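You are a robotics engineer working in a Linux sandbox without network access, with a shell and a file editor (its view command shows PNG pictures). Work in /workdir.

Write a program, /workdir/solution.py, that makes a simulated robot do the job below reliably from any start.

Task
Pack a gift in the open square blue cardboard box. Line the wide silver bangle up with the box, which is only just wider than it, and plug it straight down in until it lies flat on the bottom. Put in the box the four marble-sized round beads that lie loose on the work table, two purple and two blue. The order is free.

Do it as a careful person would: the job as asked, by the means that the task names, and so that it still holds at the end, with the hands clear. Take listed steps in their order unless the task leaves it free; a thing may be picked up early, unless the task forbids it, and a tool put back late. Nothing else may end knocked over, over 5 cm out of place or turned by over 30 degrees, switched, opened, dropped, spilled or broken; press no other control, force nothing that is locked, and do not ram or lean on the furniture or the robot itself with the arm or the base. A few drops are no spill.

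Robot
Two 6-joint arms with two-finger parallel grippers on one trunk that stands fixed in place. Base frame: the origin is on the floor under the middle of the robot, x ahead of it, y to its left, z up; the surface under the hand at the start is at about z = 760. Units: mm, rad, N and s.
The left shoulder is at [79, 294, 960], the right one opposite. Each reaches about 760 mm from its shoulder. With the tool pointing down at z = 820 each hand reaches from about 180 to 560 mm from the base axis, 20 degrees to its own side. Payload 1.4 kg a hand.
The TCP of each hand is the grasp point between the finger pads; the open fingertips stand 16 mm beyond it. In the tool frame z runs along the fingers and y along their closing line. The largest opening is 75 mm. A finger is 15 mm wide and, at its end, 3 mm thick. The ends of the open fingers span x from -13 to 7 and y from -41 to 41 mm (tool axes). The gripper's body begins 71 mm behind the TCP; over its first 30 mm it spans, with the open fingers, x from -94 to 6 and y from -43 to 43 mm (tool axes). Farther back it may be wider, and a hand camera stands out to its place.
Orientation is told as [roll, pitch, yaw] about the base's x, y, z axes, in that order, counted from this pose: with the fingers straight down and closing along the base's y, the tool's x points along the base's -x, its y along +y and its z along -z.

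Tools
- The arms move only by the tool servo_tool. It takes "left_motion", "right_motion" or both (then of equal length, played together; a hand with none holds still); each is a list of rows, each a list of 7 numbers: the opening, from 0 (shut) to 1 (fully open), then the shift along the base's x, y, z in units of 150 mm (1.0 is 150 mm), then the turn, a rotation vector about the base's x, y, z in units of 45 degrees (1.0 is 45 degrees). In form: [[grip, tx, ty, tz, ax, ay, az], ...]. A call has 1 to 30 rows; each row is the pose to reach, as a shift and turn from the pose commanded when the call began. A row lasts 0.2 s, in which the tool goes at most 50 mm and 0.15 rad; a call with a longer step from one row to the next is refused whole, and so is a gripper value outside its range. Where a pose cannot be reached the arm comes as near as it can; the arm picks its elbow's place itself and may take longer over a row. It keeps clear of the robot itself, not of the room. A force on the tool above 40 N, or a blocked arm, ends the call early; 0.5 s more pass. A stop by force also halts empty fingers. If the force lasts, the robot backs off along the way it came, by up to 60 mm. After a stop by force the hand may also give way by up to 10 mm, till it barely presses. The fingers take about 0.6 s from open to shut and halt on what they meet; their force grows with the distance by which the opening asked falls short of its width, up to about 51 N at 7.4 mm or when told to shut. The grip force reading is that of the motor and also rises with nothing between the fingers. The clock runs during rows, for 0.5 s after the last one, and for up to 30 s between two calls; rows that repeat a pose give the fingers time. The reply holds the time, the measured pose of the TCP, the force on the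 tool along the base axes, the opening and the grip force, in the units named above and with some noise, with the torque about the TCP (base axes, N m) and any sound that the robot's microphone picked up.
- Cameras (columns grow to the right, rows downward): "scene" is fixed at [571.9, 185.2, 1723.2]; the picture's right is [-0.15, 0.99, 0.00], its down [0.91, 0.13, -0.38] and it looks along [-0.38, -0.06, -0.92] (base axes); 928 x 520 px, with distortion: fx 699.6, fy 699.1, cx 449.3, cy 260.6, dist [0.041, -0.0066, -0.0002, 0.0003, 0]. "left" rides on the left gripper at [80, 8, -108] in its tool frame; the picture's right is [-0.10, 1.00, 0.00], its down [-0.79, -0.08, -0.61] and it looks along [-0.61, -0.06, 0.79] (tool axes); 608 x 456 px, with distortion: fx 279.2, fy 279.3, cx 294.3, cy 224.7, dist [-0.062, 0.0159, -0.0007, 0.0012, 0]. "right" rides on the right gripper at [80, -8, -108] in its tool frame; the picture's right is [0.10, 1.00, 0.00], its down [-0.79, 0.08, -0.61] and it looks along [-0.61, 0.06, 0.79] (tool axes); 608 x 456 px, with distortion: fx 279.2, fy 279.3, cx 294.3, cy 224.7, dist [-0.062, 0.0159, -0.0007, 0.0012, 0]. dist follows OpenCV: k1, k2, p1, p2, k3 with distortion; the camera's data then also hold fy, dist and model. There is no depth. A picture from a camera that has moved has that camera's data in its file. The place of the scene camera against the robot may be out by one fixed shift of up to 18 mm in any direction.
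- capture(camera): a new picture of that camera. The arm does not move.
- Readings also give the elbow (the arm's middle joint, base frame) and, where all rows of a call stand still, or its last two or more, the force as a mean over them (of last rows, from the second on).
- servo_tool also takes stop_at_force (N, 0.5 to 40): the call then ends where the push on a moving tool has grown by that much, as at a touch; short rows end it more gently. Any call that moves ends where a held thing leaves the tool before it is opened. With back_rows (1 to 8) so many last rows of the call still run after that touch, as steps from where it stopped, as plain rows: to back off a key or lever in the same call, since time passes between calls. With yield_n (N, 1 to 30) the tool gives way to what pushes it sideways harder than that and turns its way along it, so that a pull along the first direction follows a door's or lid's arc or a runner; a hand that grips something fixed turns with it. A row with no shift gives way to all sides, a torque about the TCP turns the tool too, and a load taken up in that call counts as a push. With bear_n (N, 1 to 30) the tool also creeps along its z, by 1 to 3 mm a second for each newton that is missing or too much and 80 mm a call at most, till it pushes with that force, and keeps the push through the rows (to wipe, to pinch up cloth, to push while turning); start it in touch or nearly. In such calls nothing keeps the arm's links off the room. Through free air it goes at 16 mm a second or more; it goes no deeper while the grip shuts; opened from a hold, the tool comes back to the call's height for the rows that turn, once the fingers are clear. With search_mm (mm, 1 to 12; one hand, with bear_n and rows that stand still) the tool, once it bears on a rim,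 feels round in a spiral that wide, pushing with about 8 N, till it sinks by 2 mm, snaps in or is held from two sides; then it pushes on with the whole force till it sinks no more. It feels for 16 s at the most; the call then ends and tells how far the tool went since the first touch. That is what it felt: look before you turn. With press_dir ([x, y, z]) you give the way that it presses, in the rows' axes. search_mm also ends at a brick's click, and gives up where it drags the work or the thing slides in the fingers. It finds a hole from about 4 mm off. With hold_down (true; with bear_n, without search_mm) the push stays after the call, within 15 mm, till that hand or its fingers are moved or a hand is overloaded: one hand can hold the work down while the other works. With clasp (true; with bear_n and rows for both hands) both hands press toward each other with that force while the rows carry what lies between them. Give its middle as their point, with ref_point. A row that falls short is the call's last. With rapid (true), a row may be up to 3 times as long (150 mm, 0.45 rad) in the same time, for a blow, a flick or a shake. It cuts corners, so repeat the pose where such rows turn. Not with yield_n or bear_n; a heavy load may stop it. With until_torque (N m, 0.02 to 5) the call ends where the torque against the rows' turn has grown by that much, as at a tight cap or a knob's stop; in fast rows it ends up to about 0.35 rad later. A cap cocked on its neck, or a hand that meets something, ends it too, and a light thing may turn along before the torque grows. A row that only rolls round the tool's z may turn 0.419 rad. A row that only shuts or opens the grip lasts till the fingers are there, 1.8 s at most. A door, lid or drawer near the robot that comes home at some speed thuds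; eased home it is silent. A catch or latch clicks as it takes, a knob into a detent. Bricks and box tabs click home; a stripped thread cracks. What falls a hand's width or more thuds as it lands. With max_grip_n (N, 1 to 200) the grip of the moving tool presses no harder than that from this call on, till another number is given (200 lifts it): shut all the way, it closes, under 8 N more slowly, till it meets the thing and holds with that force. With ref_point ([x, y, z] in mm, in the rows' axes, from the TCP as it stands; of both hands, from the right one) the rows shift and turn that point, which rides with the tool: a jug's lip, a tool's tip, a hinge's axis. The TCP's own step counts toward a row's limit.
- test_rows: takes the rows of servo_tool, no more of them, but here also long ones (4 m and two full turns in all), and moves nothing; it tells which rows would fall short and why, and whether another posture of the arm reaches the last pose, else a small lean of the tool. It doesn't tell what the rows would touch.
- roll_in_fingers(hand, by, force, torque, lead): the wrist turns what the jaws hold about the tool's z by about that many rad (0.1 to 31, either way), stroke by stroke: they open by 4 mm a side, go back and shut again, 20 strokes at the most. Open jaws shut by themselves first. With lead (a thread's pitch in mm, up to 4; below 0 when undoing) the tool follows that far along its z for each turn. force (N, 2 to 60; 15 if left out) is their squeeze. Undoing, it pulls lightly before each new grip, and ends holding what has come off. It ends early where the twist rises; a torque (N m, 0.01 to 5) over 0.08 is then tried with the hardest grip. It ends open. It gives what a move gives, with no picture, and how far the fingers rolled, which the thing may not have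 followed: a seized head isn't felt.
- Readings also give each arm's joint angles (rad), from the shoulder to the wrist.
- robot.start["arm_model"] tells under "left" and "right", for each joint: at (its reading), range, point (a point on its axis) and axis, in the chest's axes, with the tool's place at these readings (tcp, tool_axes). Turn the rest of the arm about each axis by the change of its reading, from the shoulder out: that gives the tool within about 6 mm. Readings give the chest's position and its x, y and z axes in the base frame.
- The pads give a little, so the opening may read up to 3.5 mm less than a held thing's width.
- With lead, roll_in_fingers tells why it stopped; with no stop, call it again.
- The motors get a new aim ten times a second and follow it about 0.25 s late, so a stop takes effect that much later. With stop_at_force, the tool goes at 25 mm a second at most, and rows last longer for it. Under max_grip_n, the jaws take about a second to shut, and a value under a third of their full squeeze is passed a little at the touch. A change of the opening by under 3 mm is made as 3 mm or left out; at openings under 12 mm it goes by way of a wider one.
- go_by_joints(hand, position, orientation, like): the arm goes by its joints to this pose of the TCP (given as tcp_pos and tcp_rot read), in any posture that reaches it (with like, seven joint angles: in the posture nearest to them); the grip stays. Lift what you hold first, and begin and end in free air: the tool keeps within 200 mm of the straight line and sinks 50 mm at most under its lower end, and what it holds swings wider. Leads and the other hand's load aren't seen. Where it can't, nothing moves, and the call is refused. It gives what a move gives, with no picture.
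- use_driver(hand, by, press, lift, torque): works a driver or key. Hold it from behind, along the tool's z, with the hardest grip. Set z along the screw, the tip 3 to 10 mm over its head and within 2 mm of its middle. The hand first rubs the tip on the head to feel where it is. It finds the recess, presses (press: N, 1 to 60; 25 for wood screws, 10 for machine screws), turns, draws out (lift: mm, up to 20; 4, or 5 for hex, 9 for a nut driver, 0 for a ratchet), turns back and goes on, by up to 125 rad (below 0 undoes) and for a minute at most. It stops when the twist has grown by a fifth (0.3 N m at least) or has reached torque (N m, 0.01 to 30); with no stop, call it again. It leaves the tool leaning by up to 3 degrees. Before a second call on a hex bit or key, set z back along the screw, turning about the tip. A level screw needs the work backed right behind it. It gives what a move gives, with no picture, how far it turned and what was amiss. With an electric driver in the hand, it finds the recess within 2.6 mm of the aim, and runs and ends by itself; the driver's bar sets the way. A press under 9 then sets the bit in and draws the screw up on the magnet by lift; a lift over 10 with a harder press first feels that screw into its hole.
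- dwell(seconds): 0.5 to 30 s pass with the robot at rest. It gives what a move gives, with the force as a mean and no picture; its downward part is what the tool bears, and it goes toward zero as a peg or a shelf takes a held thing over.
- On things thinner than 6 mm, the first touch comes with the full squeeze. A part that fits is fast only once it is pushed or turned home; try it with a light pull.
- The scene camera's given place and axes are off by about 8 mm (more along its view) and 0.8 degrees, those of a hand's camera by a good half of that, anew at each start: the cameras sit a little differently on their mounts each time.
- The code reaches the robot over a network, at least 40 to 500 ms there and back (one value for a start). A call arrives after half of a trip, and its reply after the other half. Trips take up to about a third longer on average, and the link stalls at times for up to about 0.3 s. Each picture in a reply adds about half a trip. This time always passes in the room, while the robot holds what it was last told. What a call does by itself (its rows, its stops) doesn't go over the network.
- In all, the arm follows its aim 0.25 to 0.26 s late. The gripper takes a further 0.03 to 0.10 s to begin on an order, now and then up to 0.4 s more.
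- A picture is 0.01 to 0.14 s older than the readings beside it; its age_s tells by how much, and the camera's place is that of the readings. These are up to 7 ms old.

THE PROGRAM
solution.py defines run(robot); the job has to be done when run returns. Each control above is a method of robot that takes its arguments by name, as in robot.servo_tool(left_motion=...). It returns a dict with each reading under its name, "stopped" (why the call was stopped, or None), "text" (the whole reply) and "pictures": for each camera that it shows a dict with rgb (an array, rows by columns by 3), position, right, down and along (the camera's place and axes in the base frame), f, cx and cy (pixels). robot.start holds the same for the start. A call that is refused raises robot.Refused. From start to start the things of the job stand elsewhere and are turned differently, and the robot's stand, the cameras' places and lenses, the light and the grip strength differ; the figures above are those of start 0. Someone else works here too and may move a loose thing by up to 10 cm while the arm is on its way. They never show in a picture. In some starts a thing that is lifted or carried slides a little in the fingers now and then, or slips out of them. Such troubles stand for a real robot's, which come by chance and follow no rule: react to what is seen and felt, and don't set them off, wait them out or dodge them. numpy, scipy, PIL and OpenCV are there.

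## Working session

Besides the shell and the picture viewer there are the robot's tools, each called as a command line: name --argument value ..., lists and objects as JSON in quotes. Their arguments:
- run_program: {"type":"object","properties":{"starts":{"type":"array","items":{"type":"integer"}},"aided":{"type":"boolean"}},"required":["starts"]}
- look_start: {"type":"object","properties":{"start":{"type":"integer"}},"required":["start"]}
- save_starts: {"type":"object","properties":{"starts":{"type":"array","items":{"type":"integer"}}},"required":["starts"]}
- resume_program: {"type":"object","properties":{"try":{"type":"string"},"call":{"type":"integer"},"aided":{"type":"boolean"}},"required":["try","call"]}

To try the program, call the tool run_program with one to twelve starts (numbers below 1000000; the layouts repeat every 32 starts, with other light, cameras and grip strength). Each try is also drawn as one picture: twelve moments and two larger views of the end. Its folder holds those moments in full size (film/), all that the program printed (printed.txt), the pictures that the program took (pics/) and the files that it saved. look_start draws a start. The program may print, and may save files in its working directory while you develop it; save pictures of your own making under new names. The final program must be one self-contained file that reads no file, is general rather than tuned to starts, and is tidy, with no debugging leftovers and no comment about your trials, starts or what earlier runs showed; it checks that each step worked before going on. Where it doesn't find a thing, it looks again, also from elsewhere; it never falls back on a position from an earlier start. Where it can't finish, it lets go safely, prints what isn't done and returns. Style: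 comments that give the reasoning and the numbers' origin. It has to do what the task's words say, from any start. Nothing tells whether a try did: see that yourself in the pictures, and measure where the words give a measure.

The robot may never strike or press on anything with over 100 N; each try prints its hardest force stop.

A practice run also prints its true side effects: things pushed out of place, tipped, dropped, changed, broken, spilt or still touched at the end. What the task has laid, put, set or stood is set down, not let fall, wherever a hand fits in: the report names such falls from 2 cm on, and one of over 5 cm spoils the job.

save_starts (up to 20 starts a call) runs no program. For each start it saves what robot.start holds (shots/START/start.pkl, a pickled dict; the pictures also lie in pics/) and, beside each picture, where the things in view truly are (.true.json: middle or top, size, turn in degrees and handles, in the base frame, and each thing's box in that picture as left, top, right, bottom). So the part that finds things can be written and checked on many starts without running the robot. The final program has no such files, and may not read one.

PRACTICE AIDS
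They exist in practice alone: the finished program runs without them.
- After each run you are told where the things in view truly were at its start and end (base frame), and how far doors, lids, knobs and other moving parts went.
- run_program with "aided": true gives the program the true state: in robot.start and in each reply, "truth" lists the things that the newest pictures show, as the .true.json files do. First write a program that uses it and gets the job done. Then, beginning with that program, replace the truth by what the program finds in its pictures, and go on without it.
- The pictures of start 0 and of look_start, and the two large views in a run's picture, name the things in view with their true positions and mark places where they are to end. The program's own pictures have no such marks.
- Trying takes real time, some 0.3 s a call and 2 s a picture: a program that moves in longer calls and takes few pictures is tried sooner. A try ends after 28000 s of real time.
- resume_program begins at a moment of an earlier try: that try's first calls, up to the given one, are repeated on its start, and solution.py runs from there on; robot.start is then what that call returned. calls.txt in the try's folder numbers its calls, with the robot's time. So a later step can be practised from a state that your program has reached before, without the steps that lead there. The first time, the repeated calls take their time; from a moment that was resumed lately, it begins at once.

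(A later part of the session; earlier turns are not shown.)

View /workdir/dev/v.png

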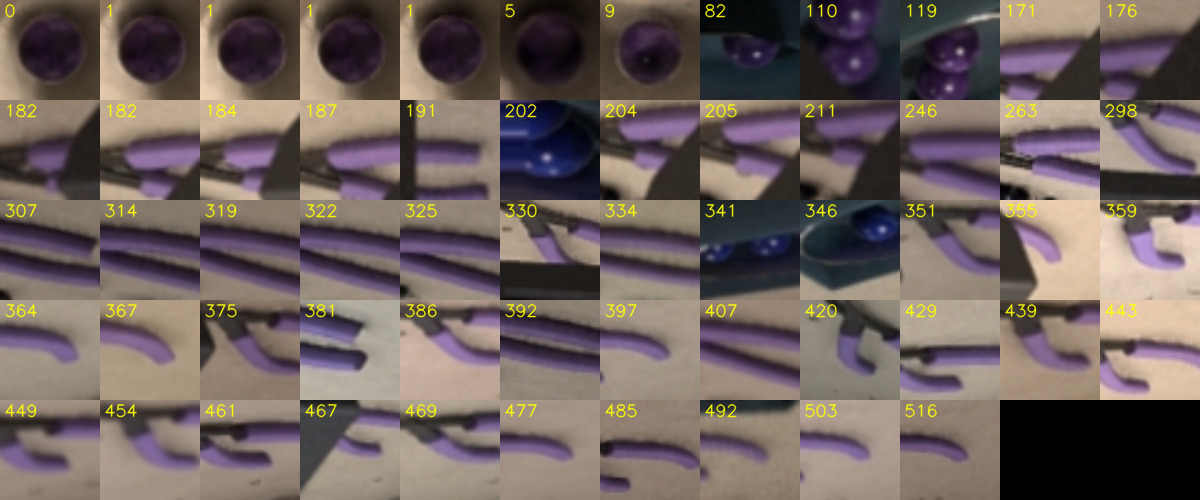

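```bash
cd /workdir/dev; cat mk.sh; wc -l p1_head.py p2_vision.py p3_arm.py p4_job.py; cat p1_head.py; cat p2_vision.py
```

```text
#!/bin/bash
cd /workdir/dev
if [ "$1" = final ]; then cat p1_head.py p2_vision.py p3_arm.py p4_job.py > ../solution.py; else cat p1_head.py p2_vision.py p3_arm.py p4_job.py $1 trace.py > ../solution.py; fi
python3 -m py_compile ../solution.py && wc -l ../solution.py; python3 -m pyflakes ../solution.py 2>/dev/null | head
   69 p1_head.py
  532 p2_vision.py
  286 p3_arm.py
  693 p4_job.py
 1580 total
"""Pack the gift box: plug the bangle in, then set the four beads down inside it.

The arms' readings are off by millimetres and degrees, so they only bring a hand near a thing.
The last stretch is steered by that hand's own camera, which sees the thing and the fingertips
together.  Units are mm, rad and N; "base" and "tool" are the frames of the robot's description.
"""
from collections import namedtuple
from itertools import islice

import cv2
import numpy as np
from scipy.ndimage import gaussian_filter1d, map_coordinates
from scipy.optimize import least_squares
from scipy.spatial.transform import Rotation

# The things' sizes.
TABLE_Z = 760.0
BOX_HALF, BOX_HEIGHT, BOX_FLOOR = 39.7, 26.0, 4.0
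BANGLE_INNER, BANGLE_HEIGHT = 32.5, 18.0
BANGLE_RIM = 33.0            # radius of the glinting line along its top
BEAD_RADIUS = 8.0
BEAD_COUNT = 4

# The gripper, in tool axes.  A finger is a right triangle: its edge on the camera's side runs
# straight along z, and the corner at the end of that edge is what the camera sees as the tip.
OPENING = 75.0
TIP_X, TIP_Z, TIP_WIDTH, TIP_THICKNESS = 7.0, 16.0, 11.6, 3.0
FINGER_FLARE = 0.87          # how much wider a finger gets for each mm from its tip
TOOL_DOWN = np.diag([-1.0, 1.0, -1.0])

# Where loose things are looked for: all that the arms reach over the table.
WORK_X, WORK_Y = (200.0, 680.0), (-600.0, 600.0)

UP = np.array([0.0, 0.0, 1.0])
DEG = np.pi / 180


def turn(vector):
    """Rotation matrix of a rotation vector."""
    return cv2.Rodrigues(np.asarray(vector, float))[0]


def turn_vector(matrix):
    return Rotation.from_matrix(matrix).as_rotvec()


def nearest_rotation(matrix):
    """Axes are reported with few decimals; this makes them orthonormal again."""
    u, _, v = np.linalg.svd(np.asarray(matrix, float))
    return u @ v


def unit(vector):
    return vector / np.linalg.norm(vector, axis=-1, keepdims=True)


def gap(a, b):
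    """Distance between two points as seen from above."""
    return float(np.hypot(a[0] - b[0], a[1] - b[1]))


def wrap(angle):
    return (angle + np.pi) % (2 * np.pi) - np.pi


def in_work_area(point):
    return WORK_X[0] < point[0] < WORK_X[1] and WORK_Y[0] < point[1] < WORK_Y[1]


# ---------------------------------------------------------------------------------- pictures

def camera_axes(picture):
    return nearest_rotation(np.array([picture["right"], picture["down"], picture["along"]]).T)


GAMMA = 2.2


def chroma(rgb):
    """(log blue/red, log green/red): colour without brightness, so shadows drop out.
    The 4 grey levels that are added calm the grain in dark places."""
    log = np.log(rgb + 4.0)
    return np.stack([log[..., 2] - log[..., 0], log[..., 1] - log[..., 0]], -1)


class View:
    """A picture with its lens, the camera's pose in the base frame and the table's height."""

    def __init__(self, picture, place=None, axes=None, table=TABLE_Z):
        self.image = np.asarray(picture["rgb"], np.float32)
        self.light = (self.image / 255) ** GAMMA          # a lens mixes light, not grey levels
        self.covered = np.zeros(self.image.shape[:2], np.uint8)
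        self.place = np.array(picture["position"] if place is None else place, float)
        self.axes = camera_axes(picture) if axes is None else axes
        self.table = table
        self.focal = np.array([picture["f"], picture.get("fy", picture["f"])], float)
        self.centre = np.array([picture["cx"], picture["cy"]], float)
        self.dist = np.array(picture.get("dist", np.zeros(5)), float)
        self.size = np.array(self.image.shape[1::-1])
        self.table_tint = self._table_tint()
        self.tint = chroma(cv2.GaussianBlur(self.image, (0, 0), 0.8)) - self.table_tint

    def _table_tint(self):
        """The table fills most of the work area, so its colour serves as the white balance.
        The darker half of the samples is left out: that is where the gripper is."""
        grid = np.mgrid[300:620:8, -450:450:8].reshape(2, -1).T
        pixels = self.pixel(np.c_[grid, np.full(len(grid), self.table)])
        pixels = pixels[self.shows(pixels)]
        colours = self.sample(pixels) if len(pixels) > 50 else self.image[::8, ::8].reshape(-1, 3)
        light = colours.sum(1)
        return np.median(chroma(colours[light >= np.median(light)]), 0)

    def lens(self, points):
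        """Pixels of points given in the camera's axes (OpenCV's distortion model)."""
        depth = np.maximum(points[..., 2], 1e-3)
        x, y = np.clip(points[..., 0] / depth, -2, 2), np.clip(points[..., 1] / depth, -2, 2)
        k1, k2, p1, p2, k3 = self.dist
        r2 = x * x + y * y
        radial = 1 + r2 * (k1 + r2 * (k2 + r2 * k3))
        return np.stack([x * radial + 2 * p1 * x * y + p2 * (r2 + 2 * x * x),
                         y * radial + p1 * (r2 + 2 * y * y) + 2 * p2 * x * y], -1) * self.focal + self.centre

    def pixel(self, points):
        return self.lens((np.asarray(points, float) - self.place) @ self.axes)

    def rays(self, pixels):
        """Unit directions in the base frame."""
        matrix = np.array([[self.focal[0], 0, self.centre[0]], [0, self.focal[1], self.centre[1]], [0, 0, 1]])
        flat = cv2.undistortPointsIter(np.asarray(pixels, float).reshape(-1, 1, 2), matrix, self.dist,
                                       None, None, (cv2.TERM_CRITERIA_COUNT, 20, 0))[:, 0]
        return unit(np.c_[flat, np.ones(len(flat))]) @ self.axes.T

    def on_level(self, pixel, height):
        """Where a pixel's ray meets the level `height` over the table; None if it never does."""
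        ray = self.rays(pixel)[0]
        if ray[2] > -0.1:
            return None
        return self.place + ray * (self.table + height - self.place[2]) / ray[2]

    def shows(self, pixels, margin=3):
        """Which pixels are in the picture and not covered by the hand or by what it holds."""
        column, row = np.moveaxis(np.clip(np.round(pixels), 0, self.size - 1).astype(int), -1, 0)
        return np.all((pixels >= margin) & (pixels <= self.size - 1 - margin), -1) & (self.covered[row, column] == 0)

    def cover(self, points, margin):
        """Marks the convex hull of these points, and `margin` pixels round it, as covered."""
        hull = cv2.convexHull(np.round(self.pixel(points)).astype(np.int32))
        cv2.fillConvexPoly(self.covered, hull, 1)
        cv2.polylines(self.covered, [hull], True, 1, 2 * margin + 1)

    def sample(self, pixels, image=None):
        image = self.image if image is None else image
        where = [pixels[..., 1], pixels[..., 0]]
        if image.ndim == 2:
            return map_coordinates(image, where, order=1, mode="nearest")
        return np.stack([map_coordinates(image[..., c], where, order=1, mode="nearest")
                         for c in range(image.shape[2])], -1)

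    def scale(self, point):
        """Pixels per mm at a point."""
        return self.focal[0] / max((point - self.place) @ self.axes[:, 2], 1.0)


# Colours against the table's: the box is bluer and greener; both kinds of bead are far bluer
# than green, which neither the box (about +0.3) nor the grey gripper (+0.15) is.
def is_teal(tint):
    return (tint[..., 0] > 0.42) & (tint[..., 1] > 0.26) & (tint[..., 0] - tint[..., 1] < 0.48)


def is_bead_coloured(tint):
    return tint[..., 0] - tint[..., 1] > 0.52


def is_purple(tint):
    """Of the beads, the purple ones have about -0.35 of green, the blue ones +0.3."""
    return tint[..., 1] < -0.05


def is_plain(tint):
    """Table, its shadows, or bare metal: on the way from the table's beige to grey."""
    return (np.abs(tint[..., 0] - 0.05) < 0.28) & (np.abs(tint[..., 1] - 0.42 * tint[..., 0]) < 0.08)


def is_not_blue(tint):
    return tint[..., 0] < 0.2


def blobs(mask, smallest):
    """(centre, area, pixels) of each connected patch of a mask."""
    count, labels, stats, centres = cv2.connectedComponentsWithStats(mask.astype(np.uint8))
    for i in range(1, count):
        x, y, width, height, area = stats[i]
        if area >= smallest:
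            rows, columns = np.nonzero(labels[y:y + height, x:x + width] == i)
            yield centres[i], area, np.c_[columns + x, rows + y]


def robust(miss):
    """Residuals whose squares give Cauchy's loss, so that stray points hardly count."""
    return np.sign(miss) * np.sqrt(np.log1p(miss ** 2))


def box_edge(view, inside, outside):
    """The rim is much bluer than the table.  The walls' foot hardly is, as the table's own
    light falls on it, but it is far darker than a shadow."""
    bluer = chroma(inside)[..., 0] - chroma(outside)[..., 0]
    darker = (outside[..., 0] + 4) / (inside[..., 0] + 4)
    return is_not_blue(chroma(outside) - view.table_tint) & ((bluer > 0.35) | (bluer > 0.06) & (darker > 1.8))


def bead_edge(view, inside, outside):
    return is_bead_coloured(chroma(inside) - view.table_tint) & ~is_bead_coloured(chroma(outside) - view.table_tint)


def finger_edge(view, inside, outside):
    return outside.mean(-1) > 1.3 * inside.mean(-1) + 5


def trace_outline(view, pixels, outward, reach, is_edge):
    """Looks up to `reach` pixels to both sides of a guessed outline for the true one.

    The outline is where the light is half way between that of its two sides; blur does not
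    shift that point.  Returns the outline's pixels, and which of them are good."""
    step, side = 0.25, 8                                  # the sides are judged 2 px off
    offsets = np.arange(-reach - 3, reach + 3 + step / 2, step)
    light = gaussian_filter1d(view.sample(pixels[:, None] + outward[:, None] * offsets[:, None], view.light), 1, axis=1)
    colours = 255 * light ** (1 / GAMMA)
    fits = is_edge(view, colours[:, 4:-4 - 2 * side], colours[:, 4 + 2 * side:-4])
    jump = np.linalg.norm(colours[:, 8 + side:-side] - colours[:, side:-8 - side], axis=2) * fits
    found, good = pixels.copy(), np.zeros(len(pixels), bool)
    for i in np.nonzero(jump.max(1) > 0)[0]:
        j = int(np.argmax(jump[i])) + 4 + side
        inner = light[i, j - side - 2:j - side + 1].mean(0)
        outer = light[i, j + side + 2:j + side + 5].mean(0)
        share = (light[i, j - side:j + side + 1] - outer) @ (inner - outer) / np.sum((inner - outer) ** 2)
        crossings = np.nonzero((share[:-1] >= 0.5) & (share[1:] < 0.5))[0]
        if len(crossings) == 1:
            k = crossings[0]
            found[i] += outward[i] * (offsets[j - side + k] + step * (share[k] - 0.5) / (share[k] - share[k + 1]))
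            good[i] = True
    return found, good & view.shows(found)


# A finger's outline as its hand's camera sees it: down the outer edge, across the end, and up
# the far edge of the gripping face.  Tool axes; y counts from the gripping face outward.
FINGER_OUTLINE = np.array([[7.6, 18.2, -38], [7.4, 12.5, -24], [7.3, 7.5, -11.4], [7.1, 5.05, 3], [7, 2.9, 16],
                           [7, 0, 16], [-4.6, 0, 16], [-21.8, 0.2, -4], [-38, 1.5, -22]])


def finger_outline(width):
    """Points about 2 mm apart along both fingers' outlines, the way that the outline runs at
    each, and the side (+1 or -1) of the finger."""
    points, ways, sides = [], [], []
    for side in (-1, 1):
        corners = (FINGER_OUTLINE + [0, width / 2, 0]) * [1, side, 1]
        for a, b in zip(corners, corners[1:]):
            count = max(2, int(np.linalg.norm(b - a) / 2))
            points.append(a + np.outer((np.arange(count) + 1) / (count + 1), b - a))
            ways.append(np.tile(unit(b - a), (count, 1)))
            sides += [side] * count
    return np.vstack(points), np.vstack(ways), np.array(sides)


def fit_mount(picture, width, place, axes):
    """Where a hand's camera really sits in its tool frame, from the outline of the fingers.
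    `place` and `axes` are its nominal mount.  Returns the mount and the share of the outline
    that was seen."""
    view = View(picture)
    view.place, view.axes = place, axes
    points, ways, sides = finger_outline(width)
    pixels = view.pixel(points)
    along = unit(view.pixel(points + ways) - pixels)
    normals = along[:, ::-1] * [1, -1] * -sides[:, None]
    # First the shift, within 12 mm, that best lays the outline on dark-to-light edges.
    shifts = np.mgrid[-12:12.1:1, -12:12.1:1, -12:12.1:3].reshape(3, -1).T @ axes.T
    moved = view.pixel(points[::2] - shifts[:, None])
    grey = cv2.GaussianBlur(np.log(view.image.mean(2) + 8), (0, 0), 1.2)
    rise = view.sample(moved + 2 * normals[::2], grey) - view.sample(moved - 2 * normals[::2], grey)
    x = np.r_[shifts[np.argmax(np.tanh(rise / 0.4).sum(1))], 0, 0, 0]

    def outline(x):
        return view.lens((points - place - x[:3]) @ turn(x[3:]) @ axes)

    for reach in (4, 2, 1):
        found, good = trace_outline(view, outline(x), normals, reach, finger_edge)

        def misfit(x):
            miss = np.sum((outline(x) - found) * normals, 1)[good]
            return np.r_[robust(miss / (0.25 * reach)) / 3, x[:3] / 4, x[3:] / (0.3 * DEG)]

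        x = least_squares(misfit, x, x_scale=[1] * 3 + [0.005] * 3, method="lm").x
    close = good & (np.abs(np.sum((outline(x) - found) * normals, 1)) < 0.6)
    return place + x[:3], turn(x[3:]) @ axes, min(close[sides > 0].mean(), close[sides < 0].mean())


# A box: the middle of its underside, its axes, and how many pixels of its outline were seen.
Box = namedtuple("Box", "place axes seen")
BOX_CORNERS = np.array([[x * BOX_HALF, y * BOX_HALF, z] for z in (0, BOX_HEIGHT)
                        for x, y in ((-1, -1), (1, -1), (1, 1), (-1, 1))])


def box_outline(view, place, axes):
    """Points along the box's outline (in its own axes), their pixels and outward normals."""
    corners = view.pixel(BOX_CORNERS @ axes.T + place)
    hull = cv2.convexHull(corners.astype(np.float32), returnPoints=False)[:, 0]
    points, normals = [np.zeros((0, 3))], [np.zeros((0, 2))]
    for a, b in zip(hull, np.roll(hull, -1)):
        along = corners[b] - corners[a]
        length = np.linalg.norm(along)
        if 8 < length < 1000:
            share = np.linspace(3 / length, 1 - 3 / length, int(length / 2))[:, None]
            normal = np.array([along[1], -along[0]]) / length
            points.append(BOX_CORNERS[a] * (1 - share) + BOX_CORNERS[b] * share)
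            normals.append(np.tile(normal * np.sign(normal @ (corners[a] - corners.mean(0))), (len(share), 1)))
    points = np.vstack(points)
    return points, view.pixel(points @ axes.T + place), np.vstack(normals)


def fit_box(view, place, axes, tilt_spread, height_spread, search=8.0, least_seen=0.75):
    """Fits the box's outline, starting up to `search` mm off.  The spreads tell how far it may
< truncated lines 331-351 >
...e or two alone would not.
    spread = np.linalg.eigvalsh(np.cov(normals[close].T))[0] if close.sum() > 10 else 0.0
    seen = close.sum() / max(view.shows(found).sum(), 1)
    if close.mean() < 0.3 or seen < least_seen or spread < 0.04:
        return None
    return Box(place, axes, seen)


def find_box(view, tilt_spread, height_spread, least_seen=0.75):
    """The box anywhere in the picture, or None."""
    mask = cv2.morphologyEx(is_teal(view.tint).astype(np.uint8), cv2.MORPH_OPEN, np.ones((3, 3)))
    mask = cv2.morphologyEx(mask, cv2.MORPH_CLOSE, np.ones((7, 7)))
    for centre, area, pixels in sorted(blobs(mask, 200), key=lambda blob: -blob[1])[:3]:
        middle = view.on_level(centre, BOX_HEIGHT / 2)
        if middle is None or not in_work_area(middle) or area < 0.2 * (2 * BOX_HALF * view.scale(middle)) ** 2:
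            continue
        place = middle - UP * BOX_HEIGHT / 2
        # Start from the turn whose outline reaches as far as the patch does in all directions.
        ways = np.array([np.cos(np.arange(24) * 15 * DEG), np.sin(np.arange(24) * 15 * DEG)])
        extent = (pixels @ ways).max(0)
        turns = [turn(UP * yaw) for yaw in np.arange(0, 90, 5) * DEG]
        turns.sort(key=lambda axes: np.abs((view.pixel(BOX_CORNERS @ axes.T + place) @ ways).max(0) - extent).sum())
        for axes in turns[:6:5]:
            box = fit_box(view, place, axes, tilt_spread, height_spread, 12.0, least_seen)
            if box:
                return box
    return None


def fit_bead(view, centre, distance):
    """Fits a ball's outline, which is a cone of rays.  Returns its axis, the distance that the
    cone's width gives, and the share of the outline that was seen."""
    axis, sine = view.rays(centre)[0], BEAD_RADIUS / distance
    angles = np.arange(48) * np.pi / 24
    for reach in (max(2, round(0.4 * sine * view.focal[0])), 2, 1):
        across = unit(np.cross(axis, view.axes[:, 1]))
        cone = axis * np.sqrt(1 - sine ** 2) + sine * (np.outer(np.cos(angles), across)
                                                       + np.outer(np.sin(angles), np.cross(axis, across)))
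        pixels = view.pixel(view.place + cone)
        found, good = trace_outline(view, pixels, unit(pixels - pixels.mean(0)), reach, bead_edge)
        if good.sum() < 14:
            return None
        rays, weight = view.rays(found), good.astype(float)
        for _ in range(6):
            # On the cone, ray . axis / cos(half angle) = 1: linear in the scaled axis.
            scaled = np.linalg.lstsq(rays * weight[:, None], weight, rcond=None)[0]
            axis, half = unit(scaled), np.arccos(np.clip(1 / np.linalg.norm(scaled), 0.9, 1))
            miss = (np.arccos(np.clip(rays @ axis, -1, 1)) - half) * view.focal[0]
            weight = good / np.sqrt(1 + (miss / 0.3) ** 4)
        sine = max(np.sin(half), 1e-3)
    return axis, BEAD_RADIUS / sine, np.mean(good & (np.abs(miss) < 0.6))


def find_beads(view, least_seen=0.6):
    """The middles of all blue or purple balls of the beads' size that lie on the table."""
    mask = cv2.morphologyEx(is_bead_coloured(view.tint).astype(np.uint8), cv2.MORPH_CLOSE, np.ones((3, 3)))
    beads = []
    for centre, area, pixels in blobs(mask, 20):
        place = view.on_level(centre, BEAD_RADIUS)
        if place is None or not in_work_area(place):
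            continue
        radius = BEAD_RADIUS * view.scale(place)
        count = area / (np.pi * radius ** 2)
        if not 0.3 < count < 5:
            continue
        # Beads that touch make one patch: try its parts too.
        starts = [centre]
        for parts in range(2, min(BEAD_COUNT, int(count + 1.7)) + 1):
            starts += list(split(pixels, parts))
        for start in starts:
            fit = fit_bead(view, start, np.linalg.norm(place - view.place))
            if fit is None or fit[2] < least_seen or fit[0][2] > -0.1:
                continue
            axis, distance, _ = fit
            on_table = (view.table + BEAD_RADIUS - view.place[2]) / axis[2]
            bead = view.place + axis * on_table
            # The other beads on the bench are half this size.
            if 0.75 < distance / on_table < 1.3 and all(gap(bead, other) > BEAD_RADIUS for other in beads):
                beads.append(bead)
    return beads


def split(pixels, parts):
    """Middles of `parts` compact pieces of a patch (k-means from far-apart seeds)."""
    seeds = [pixels[np.argmax(np.linalg.norm(pixels - pixels.mean(0), axis=1))]]
    while len(seeds) < parts:
        seeds.append(pixels[np.argmax(np.min([np.linalg.norm(pixels - s, axis=1) for s in seeds], 0))])
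    seeds = np.array(seeds, float)
    for _ in range(6):
        owner = np.argmin(np.linalg.norm(pixels[:, None] - seeds, axis=2), 1)
        seeds = np.array([pixels[owner == k].mean(0) if (owner == k).any() else seeds[k] for k in range(parts)])
    return seeds


def find_packed(view, box):
    """The middles of the beads inside the bangle, two of each colour at most.

    They merge with one another and with their images in its wall, so outlines fail here.  In a
    map of their level, this takes the place where a ball covers most of one colour, then the next."""
    grid = np.stack(np.mgrid[-40:41, -40:41], -1)
    places = box.place + np.dstack([grid, np.full(grid.shape[:2], BOX_FLOOR + BEAD_RADIUS)])
    pixels, ray = view.pixel(places), unit(places[40, 40] - view.place)
    tint = view.sample(pixels, view.tint)
    coloured = is_bead_coloured(tint) & view.shows(pixels)
    inside = np.linalg.norm(grid, axis=2) < BANGLE_INNER - BEAD_RADIUS + 2

    def ball(offsets, radius):
        return np.sum(offsets ** 2, -1) - (offsets @ ray[:2]) ** 2 < radius ** 2

    kernel, beads = ball(grid[25:56, 25:56], BEAD_RADIUS), []
    for left in (coloured & is_purple(tint), coloured & ~is_purple(tint)):
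        for _ in range(BEAD_COUNT // 2):
            share = cv2.filter2D(left.astype(float), -1, kernel / kernel.sum()) * inside
            best = np.unravel_index(np.argmax(share), share.shape)
            # The wall hides up to two thirds of a bead; a mirror image fills a fifth of one.
            if share[best] > 0.3:
                beads.append(places[best])
                left &= ~ball(grid - grid[best], BEAD_RADIUS + 2)
    return beads


# The bangle: the middle of its top rim, its axis, and the share of the rim that was seen.
Ring = namedtuple("Ring", "place axis seen")


def circle(place, axis, radius, count=120):
    angles = np.arange(count) * 2 * np.pi / count
    first = unit(np.cross(axis, [0.0, 1.0, 0.0]))
    return place + radius * (np.outer(np.cos(angles), first) + np.outer(np.sin(angles), np.cross(axis, first)))


def rim_candidates(view):
    """The bangle's sides mirror the table and hardly show, but its top mirrors the room as a
    thin light or dark line.  In a map of the level of that top, this looks for circles along
    which such a line runs.  Each line counts the same however strong it is, so that clutter
    with a few hard edges loses against a faint whole circle."""
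    grid = np.stack(np.mgrid[WORK_X[0] - 40:WORK_X[1] + 40, WORK_Y[0] - 40:WORK_Y[1] + 40], -1)
    pixels = view.pixel(np.dstack([grid, np.full(grid.shape[:2], view.table + BANGLE_HEIGHT)]))
    grey = np.log(view.image.mean(2) + 12)
    level = cv2.remap(grey, pixels.astype(np.float32), None, cv2.INTER_LINEAR, borderMode=cv2.BORDER_REPLICATE)
    level = cv2.GaussianBlur(level, (0, 0), 1.3)
    xx, yy, xy = (cv2.Sobel(level, -1, dx, dy, ksize=3) / 4 for dx, dy in ((0, 2), (2, 0), (1, 1)))
    # The line's direction as a doubled angle, the same for light and dark lines.
    plain = cv2.erode(is_plain(view.tint).astype(np.uint8), np.ones((5, 5)))
    usable = view.shows(pixels) * cv2.remap(plain, pixels.astype(np.float32), None, cv2.INTER_NEAREST)
    gain = np.sign(xx + yy) * usable / (np.hypot(xx - yy, 2 * xy) + 0.008)
    cosine, sine = ((xx - yy) * gain).astype(np.float32), (2 * xy * gain).astype(np.float32)
    kx, ky = np.mgrid[-42:43, -42:43]
    doubled = 2 * np.arctan2(ky, kx)
    score = np.zeros(level.shape, np.float32)
    for radius in BANGLE_RIM + np.array([-2.0, 0.0, 2.0]):    # the camera's height is uncertain
        band = np.exp(-0.5 * ((np.hypot(kx, ky) - radius) / 1.3) ** 2)
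        band /= band.sum()
        score = np.maximum(score, cv2.filter2D(cosine, -1, band * np.cos(doubled), borderType=cv2.BORDER_CONSTANT)
                           + cv2.filter2D(sine, -1, band * np.sin(doubled), borderType=cv2.BORDER_CONSTANT))
    for _ in range(3):
        i, j = np.unravel_index(np.argmax(score), score.shape)
        yield np.r_[grid[i, j], view.table + BANGLE_HEIGHT], float(score[i, j])
        score[max(0, i - 25):i + 25, max(0, j - 25):j + 25] = 0


def fit_rim(view, place, axis, tilt_spread, place_spread, on_blue):
    """Fits a circle to the line along the bangle's top, starting up to 4 mm off.  The spreads
    tell how far the start is to be trusted (for its place: along x, y and z).  Against the blue
    box that line is always the lighter, above all in red, and the dark lines are gaps."""
    grey = np.log((view.image[..., 0] if on_blue else view.image.mean(2)) + 12)
    start_place, start_axis = place, axis
    scale = view.scale(place)
    width = max(1.0, 1.0 * scale)                         # half the line's width, in pixels
    for reach in (4.0 * scale, 2.0 * scale, 1.5 * scale, 1.5 * scale):
        pixels = view.pixel(circle(place, axis, BANGLE_RIM))
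        along = unit(np.roll(pixels, 1, 0) - np.roll(pixels, -1, 0))
        normals = along[:, ::-1] * [1, -1]
        offsets = np.arange(-reach - 4 * width, reach + 4 * width, 0.25)
        profile = view.sample(pixels[:, None] + normals[:, None] * offsets[:, None], grey)
        # How far a place stands out from both its sides: a line does, a mere edge does not.
        shift = int(round(2 * width / 0.25))
        smooth = gaussian_filter1d(profile, 1.0 * width, axis=1)
        rise, fall = smooth - np.roll(smooth, shift, 1), smooth - np.roll(smooth, -shift, 1)
        line = np.maximum(np.minimum(rise, fall), 0.0 if on_blue else np.maximum(-np.maximum(rise, fall), 0.0))
        line = gaussian_filter1d(line ** 2, 2.5 * width, axis=1) * (np.abs(offsets) <= reach)
        good = (line.max(1) > 0.03 ** 2) & view.shows(pixels)
        found = pixels + normals * offsets[np.argmax(line, 1)][:, None]
        if good.sum() < 25:
            return None
        noise = max(0.5, reach / 5)

        def miss_of(x):
            ring = (circle(place, axis, BANGLE_RIM) - place) @ turn([x[3], x[4], 0]).T + place + x[:3]
            return np.sum((view.pixel(ring) - found) * normals, 1)

        def misfit(x):
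            return np.r_[robust(miss_of(x)[good] / noise) / 2.5, (place + x[:3] - start_place) / place_spread,
                         (turn([x[3], x[4], 0]) @ axis - start_axis) / tilt_spread]

        x = least_squares(misfit, np.zeros(5), x_scale=[1, 1, 1, 0.02, 0.02], method="lm").x
        close = good & (np.abs(miss_of(x)) < max(0.8, 0.6 * scale))
        seen = np.mean(close * np.minimum(np.sqrt(line.max(1)) / 0.4, 1.0))      # faint stretches count less
        place, axis = place + x[:3], turn([x[3], x[4], 0]) @ axis
    return Ring(place, axis, seen)


def best_rim(view, starts, tilt_spread, place_spread, on_blue=False):
    """The best fit from several starts, each a place and an axis."""
    rings = [fit_rim(view, *start, tilt_spread, np.array(place_spread), on_blue) for start in starts]
    return max((ring for ring in rings if ring), key=lambda ring: ring.seen, default=None)


def find_bangle(view, least_score, near, within):
    """The bangle where it lies flat on the table, at most `within` mm from `near`, or None.
    The shadow along its foot is a circle too, and seems nearer: so fits also start beyond."""
    for place, score in rim_candidates(view):
        if score > least_score and in_work_area(place) and gap(place, near) < within:
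            away = unit((place - view.place) * [1, 1, 0])
            return best_rim(view, [(place + away * step, UP) for step in (0, 6, 12, 18)], 1.5 * DEG, (20.0, 20.0, 12.0))
    return None


def resting_places(box, axis):
    """Where the middle of the bangle's top can be when it has this axis and the box holds it: at
    any depth in the mouth, flat on the walls, or leaning on them from the table or the floor."""
    edge = circle(np.zeros(3), axis, BANGLE_RIM, 36)
    shifts = np.mgrid[-72:73:3, -72:73:3].reshape(2, -1).T
    outward = np.abs((shifts[:, None] + edge[:, :2]) @ box.axes[:2, :2]).max(-1)
    heights = BOX_HEIGHT - np.where(np.abs(outward - BOX_HALF + 1) < 3, edge[:, 2], np.inf).min(1)
    lowest = heights + edge[:, 2].min()
    on_walls = np.c_[shifts, heights][(lowest > -4) & ((lowest < BOX_FLOOR + 5) | (axis[2] == 1))]
    in_mouth = np.mgrid[-9:10:3, -9:10:3, BOX_FLOOR - edge[:, 2].min():BOX_HEIGHT:4].reshape(3, -1).T
    return box.place + np.vstack([on_walls, in_mouth]) + axis * BANGLE_HEIGHT


def find_bangle_at_box(view, box):
    """The bangle where it is in the box, on it or against it, leaning by up to 30 degrees; or None.

    Against the box its top is a thin light line, against the table hardly more than an edge.  All
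    poses in which it could rest are tried on a map of both, and the best ones are fitted."""
    scale = view.focal[0] / np.linalg.norm(box.place + UP * BOX_HEIGHT - view.place)
    red = np.log(cv2.GaussianBlur(view.image[..., 0], (0, 0), 0.7) + 12)
    lines = cv2.morphologyEx(red, cv2.MORPH_TOPHAT, np.ones((1 + 2 * round(1.5 * scale),) * 2))
    edges = cv2.morphologyEx(red, cv2.MORPH_GRADIENT, np.ones((3, 3)))
    edges *= cv2.erode(is_plain(view.tint).astype(np.uint8), np.ones((5, 5)))
    marks = cv2.GaussianBlur(np.minimum(np.maximum(lines, edges) / 0.4, 1.0) * (view.covered == 0), (0, 0), 1.3 * scale)
    poses = []
    for lean, count in ((0.0, 1), (10 * DEG, 6), (20 * DEG, 12), (30 * DEG, 18)):
        for heading in np.arange(count) * 2 * np.pi / count:
            axis = turn(UP * heading) @ turn([0.0, lean, 0.0]) @ UP
            tops = resting_places(box, axis)
            pixels = view.pixel(tops[:, None] + circle(np.zeros(3), axis, BANGLE_RIM, 36))
            shown = view.shows(pixels)
            score = (view.sample(pixels, marks) * shown).sum(1) / np.maximum(shown.sum(1), 24)
            # Any straight edge would pass for a rim that is seen edge-on.
            score *= unit(view.place - tops) @ axis > 0.2
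            poses.append((score.max(), (tops[np.argmax(score)], axis)))
    poses.sort(key=lambda pose: -pose[0])
    # The box's own edges score about 0.2.  Where too little of a line is seen, a fit would stray.
    if poses[0][0] < 0.24:
        return None
    ring = best_rim(view, [pose for _, pose in poses[:6]], 10 * DEG, (10.0, 10.0, 10.0), on_blue=True)
    return ring if ring and ring.seen > 0.35 else Ring(*poses[0][1], 0.0)
```

```bash
cd /workdir/dev; cat p3_arm.py
```

```text
# -------------------------------------------------------------------------------------- arms

class Setback(Exception):
    """A step did not work out; the job goes on from a fresh look at the table."""


class Missing(Exception):
    """A thing is nowhere to be found."""


def hand_axes(heading, tilt):
    """Tool axes whose fingers lean by `tilt` toward `heading`; the closing line is level."""
    return turn(UP * heading) @ turn([0.0, -tilt, 0.0]) @ TOOL_DOWN


def finger_section(width, side, z):
    """Corners of a finger's cross-section at `z` along the tool."""
    thickness = np.interp(z, FINGER_OUTLINE[:5, 2], FINGER_OUTLINE[:5, 1])
    far = TIP_X - TIP_WIDTH - FINGER_FLARE * (TIP_Z - z)
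    return np.array([[x, side * (width / 2 + y), z]
                     for x, y in ((TIP_X, 0), (TIP_X, thickness), (far, TIP_THICKNESS), (far, 0))])


class Chain:
    """An arm's six joints, from the robot's own model of it."""

    def __init__(self, start, side):
        model = start["arm_model"][side]
        chest, frame = np.array(start["chest position"]), nearest_rotation(np.transpose(start["chest axes"]))
        self.used = np.any(model["axis"], axis=1)
        self.rest, self.limits = np.array(model["at"])[self.used], np.array(model["range"])[self.used]
        self.pivots = np.array(model["point"])[self.used] @ frame.T + chest
        self.hinges = unit(np.array(model["axis"])[self.used] @ frame.T)
        self.place = frame @ model["tcp"] + chest
        self.axes = frame @ nearest_rotation(np.transpose(model["tool_axes"]))

    def swing(self, joints):
        """How far the first joint has turned the arm's plane."""
        return turn(self.hinges[0] * (joints[0] - self.rest[0]))

    def forward(self, joints, lean):
        """The tool's place, axes and Jacobian.  `lean` is the turn from its axes as read to its
        true ones.  That comes from the wrist: so it swings with the arm's plane, and it shifts
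        the TCP as the hand tilts away from upright."""
        rotation, shift, hinges, pivots = np.eye(3), np.zeros(3), [], []
        for hinge, pivot, angle in zip(self.hinges, self.pivots, joints - self.rest):
            hinges.append(rotation @ hinge)
            pivots.append(rotation @ pivot + shift)
            rotation = rotation @ turn(hinge * angle)
            shift = pivots[-1] - rotation @ pivot
        place = rotation @ self.place + shift
        change, hand = turn(self.swing(joints) @ lean), place - pivots[3]
        motions = np.stack([np.cross(hinges, place - np.array(pivots)), hinges], 1)
        motions[3:] = motions[3:] @ change.T
        tilted = hand + UP * np.linalg.norm(hand)
        return place + change @ tilted - tilted, change @ rotation @ self.axes, motions.reshape(6, 6).T

    def solve(self, place, axes, lean, joints):
        """The joints for a pose, searched from `joints`, and the miss (1 rad counts as 200 mm)."""
        weights = np.repeat([1.0, 200.0], 3)
        for _ in range(25):
            now_place, now_axes, jacobian = self.forward(joints, lean)
            miss = np.r_[place - now_place, turn_vector(axes @ now_axes.T)] * weights
            if np.abs(miss).max() < 0.02:
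                break
            jacobian = jacobian * weights[:, None]
            step = np.linalg.solve(jacobian.T @ jacobian + 25 * np.eye(6), jacobian.T @ miss)
            joints = np.clip(joints + step * min(1.0, 0.4 / np.abs(step).max()), *self.limits.T)
        return joints, np.abs(miss).max()


AS_READ = np.zeros(3)
# Friction holds each joint until its command is about this far ahead (rad).
DEAD_BAND = np.array([2.5, 11.0, 6.5, 4.5, 3.0, 3.5]) / 1000
# Each joint is a spring toward its command (N mm a rad); the wrist's are very soft.
STIFFNESS = np.array([80.0, 80.0, 80.0, 10.0, 10.0, 10.0]) * 1000
# The robot's body may be in a hand's way up to the first x at the table, and the second 70 mm over it.
CLEAR_X, CLEAR_X_ABOVE = 360.0, 255.0
ROW_TIME, ROW_SHIFT, ROW_TURN, MOST_ROWS = 0.2, 150.0, 45 * DEG, 30


class Arm:
    """One arm with its gripper and camera.  Its poses are the readings, turned by `lean`."""

    def __init__(self, robot, side):
        self.robot, self.side = robot, side
        self.chain = Chain(robot.start, side)
        self.lean = AS_READ
        self.levelled = False
        self.table = TABLE_Z                 # the table's height by this arm's readings, where it last looked
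        self.table_at_box = TABLE_Z
        self.opening = OPENING               # as asked; `width` is as read
        self.margin = 20.0                   # kept from the robot's body; the map may be off by as much
        self.read(robot.start)
        self.command = self.aim = self.joints
        self.picture = picture = robot.start["pictures"][side]
        self.mount = self.nominal_mount = (self.axes.T @ (picture["position"] - self.place),
                                           self.axes.T @ camera_axes(picture))
        self.mount_fits = []
        self.refine_mount(picture)

    def read(self, reply):
        # The joints are told to 1 mrad, which is 0.5 mm; the TCP's place is told finer.
        joints = np.array(reply[f"{self.side}_joint angles"])[self.chain.used]
        axes = self.chain.forward(joints, AS_READ)[1]
        self.joints = self.chain.solve(np.array(reply[f"{self.side}_tcp_pos"]), axes, AS_READ, joints)[0]
        self.place, self.axes, _ = self.chain.forward(self.joints, self.lean)
        self.width = reply[f"{self.side}_width"]
        self.push = reply[f"{self.side}_force"][2]

    def point(self, in_tool):
        return in_tool @ self.axes.T + self.place

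    def bearing(self, place):
        """The direction from the arm's first joint to a place."""
        return np.arctan2(*(place - self.chain.pivots[0])[1::-1])

    def can_reach(self, place, axes):
        """With 0.1 rad to spare in each joint, and the elbow short of its stretched pose."""
        joints = self.chain.rest.copy()
        joints[0] += self.chain.hinges[0, 2] * wrap(self.bearing(place) - self.bearing(self.chain.place))
        joints, miss = self.chain.solve(place, axes, self.lean, joints)
        low, high = self.chain.limits.T
        return miss < 0.5 and np.all((joints > low + 0.1) & (joints < high - 0.1)) and joints[2] > 0.85

    def is_clear(self, place, axes):
        """Whether the robot's body leaves room for this pose, and for a command 20 mm below it.
        The other arm doesn't count: it is parked before this one moves."""
        if place[0] > CLEAR_X:
            return True
        row = self.row(self.joints, self.chain.solve(place - [self.margin, 0, 20], axes, self.lean, self.joints)[0])
        return "robot's body" not in self.robot.test_rows(**{f"{self.side}_motion": [row]})["text"]

    def row(self, begin, end):
        (place, axes, _), (new_place, new_axes, _) = (self.chain.forward(q, AS_READ) for q in (begin, end))
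        return np.r_[self.opening / OPENING, (new_place - place) / ROW_SHIFT,
                     turn_vector(new_axes @ axes.T) / ROW_TURN].tolist()

    def path(self, place, axes, speed):
        """One pose a row along a straight line, eased in and out over two rows.  The hand's yaw
        counts from the arm's bearing, so that the wrist never takes the way past its end."""
        angles = [Rotation.from_matrix(a @ TOOL_DOWN).as_euler("xyz") for a in (self.axes, axes)]
        for each, where in zip(angles, (self.place, place)):
            each[2] = wrap(each[2] - self.bearing(where))
        swing = abs(self.bearing(place) - self.bearing(self.place)) + np.linalg.norm(angles[1] - angles[0])
        count = np.ceil(max(np.linalg.norm(place - self.place) / (speed * ROW_TIME), swing / 0.12))
        steps = np.convolve(np.ones(max(int(count), 1)), np.ones(3 if count > 2 else 2))
        for share in np.cumsum(steps) / steps.sum():
            where = self.place + share * (place - self.place)
            between = angles[0] + share * (angles[1] - angles[0]) + UP * self.bearing(where)
            yield where, Rotation.from_euler("xyz", between).as_matrix() @ TOOL_DOWN

    def move(self, place, axes, speed):
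        """Moves the TCP on a straight line.  Returns why the robot stopped early, or None."""
        return self.steer([(*pose, 0.0) for pose in self.path(place, axes, speed)])

    def steer(self, course):
        """Follows a course of places, tool axes and forces to bear down with, one a row.

        A joint that turns back first has to cross its dead band, worth up to 10 mm at the hand.
        So each joint's command is led by that band in the way that the joint is to go."""
        joints, lead, commands = self.joints, self.command - self.joints, [self.command]
        for place, axes, force in course:
            previous, joints = joints, self.chain.solve(place, axes, self.lean, joints)[0]
            lead = np.clip(lead + 12 * (joints - previous), -DEAD_BAND, DEAD_BAND)
            command = joints + lead + self.winding(joints, force)
            step = self.row(commands[-1], command)
            # A row may go 50 mm and 0.15 rad at most.
            parts = 1 + int(max(np.linalg.norm(step[1:4]) * ROW_SHIFT / 47, np.linalg.norm(step[4:]) * ROW_TURN / 0.14))
            commands += list(np.linspace(commands[-1], command, parts + 1)[1:])
        self.aim = joints
        for first in range(1, len(commands), MOST_ROWS):
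            stopped = self.follow(commands[first:first + MOST_ROWS])
            if stopped:
                return stopped
        return None

    def winding(self, joints, force):
        """How far to wind up the joints' springs for a plumb force at the TCP.  An aim far below
        would not do: the soft wrist would bend, and the fingers would skid the way they lean."""
        return -force * self.chain.forward(joints, self.lean)[2][2] / STIFFNESS

    def follow(self, commands):
        stopped = self.send([self.row(self.command, command) for command in commands])
        # After a stop the robot takes the tool's pose as its command.
        self.command = self.joints if stopped else commands[-1]
        return stopped

    def send(self, rows, **options):
        try:
            reply = self.robot.servo_tool(**{f"{self.side}_motion": rows}, **options)
        except self.robot.Refused as refusal:
            raise Setback(f"the {self.side} arm refused a move: {refusal}") from refusal
        self.read(reply)
        # A row that falls short ends the call too.  The next try keeps farther from the body.
        if f"{self.side} hand out of reach" in reply["text"]:
            self.margin = min(self.margin + 10, 45.0)
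            return "out of reach"
        return reply["stopped"]

    def go(self, place, axes, speed=180.0, within=5.0):
        """Moves through free air, and on until the readings are `within` mm of the aim."""
        for _ in range(4):
            stopped = self.move(place, axes, speed)
            if stopped:
                raise Setback(f"the {self.side} arm was stopped: {stopped}")
            miss = np.linalg.norm(self.place - place)
            # A miss of a few mm is mostly chance.  A larger one would come again, so more of it is
            # booked as a shift of the command, which the next rows take back.
            self.command = self.command + np.clip(miss / 11, 0.25, 0.8) * (self.joints - self.aim)
            if miss < within:
                return
        if miss > 12:
            raise Setback(f"the {self.side} arm can't get to {place.round()}")

    def touch_down(self, place, axes):
        """Goes down through `place` until the fingertips rest on something.  Returns its height.

        Friction blurs both the force and the place that are read.  But the arm is soft (under 1 N a
        mm), so falling well short of the aim, or a little short with a push, is a gentle sign of it."""
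        for beyond in (8.0, 16.0, 24.0, 32.0):
            self.move(place - UP * beyond, axes, 40.0)
            short = self.place[2] - (place[2] - beyond)
            if short > 12 or short > 4.5 and self.push > 6:
                self.follow([self.joints])
                return self.point(np.array([TIP_X, 0.0, TIP_Z]))[2]
        raise Setback(f"the {self.side} hand doesn't meet the table")

    def press(self, depth, axes, force):
        """Pushes straight down for `depth` until `force` is read, and eases off again.
        The robot stops a push at 40 N and backs off; then it is done again more gently."""
        end = self.chain.solve(self.place - UP * depth, axes, self.lean, self.joints)[0]
        wound, rows = force - 3.0, 20
        for _ in range(4):
            command = end + self.winding(end, wound)
            stopped = self.follow(list(np.linspace(self.command, command, rows + 1)[1:]) + [command] * 4)
            if not stopped and self.push > force - 2:
                break
            wound, rows = (wound - 5.0, 20) if stopped else (wound + min(force - self.push, 10.0), 5)
        for rows in (8, 2):
            self.follow(list(np.linspace(self.command, self.joints, rows + 1)[1:]))

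    def set_opening(self, *openings, **options):
        """Goes through these openings, one a row."""
        if openings[-1] != self.opening:
            self.opening = openings[-1]
            self.send([[opening / OPENING] + [0.0] * 6 for opening in openings], **options)

    def refine_mount(self, picture):
        """Wide open fingers are the best ruler for the camera's mount; the median of a few
        pictures keeps a dark background in one of them from spoiling it."""
        place, axes = self.nominal_mount
        if self.width > OPENING - 2 and len(self.mount_fits) < 5:
            new_place, new_axes, seen = fit_mount(picture, self.width, place, axes)
            if seen > 0.5:
                self.mount_fits.append(np.r_[new_place - place, turn_vector(new_axes @ axes.T)])
                change = np.median(self.mount_fits, 0)
                self.mount = place + change[:3], turn(change[3:]) @ axes

    def look(self):
        self.picture = self.robot.capture(camera=self.side)["pictures"][self.side]
        self.refine_mount(self.picture)
        return self.view()

    def view(self):
        """The last picture, with the fingers and the gripper's body marked as covering it."""
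        view = View(self.picture, self.point(self.mount[0]), self.axes @ self.mount[1], self.table)
        for side in (-1, 1):
            for ends in ((16, 3), (3, -11), (-11, -38), (-38, -60)):
                view.cover(self.point(np.vstack([finger_section(self.width, side, z) for z in ends])), 2)
        view.cover(self.point(np.array([[x, y, -71] for x in (-94, 6) for y in (-60, 60)])), 4)
        return view

    def level_by(self, box):
        """The box stands flat, so whatever lean it shows is the error of this arm's readings.
        Takes that out, and returns the box as the arm now sees it."""
        place, axes = self.place, self.axes
        self.lean = self.lean + self.chain.swing(self.joints).T @ np.cross(box.axes[:, 2], UP)
        self.place, self.axes, _ = self.chain.forward(self.joints, self.lean)
        change = self.axes @ axes.T
        box = Box(self.place + change @ (box.place - place), change @ box.axes, box.seen)
        self.table = self.table_at_box = box.place[2]
        self.levelled = True
        return box
```

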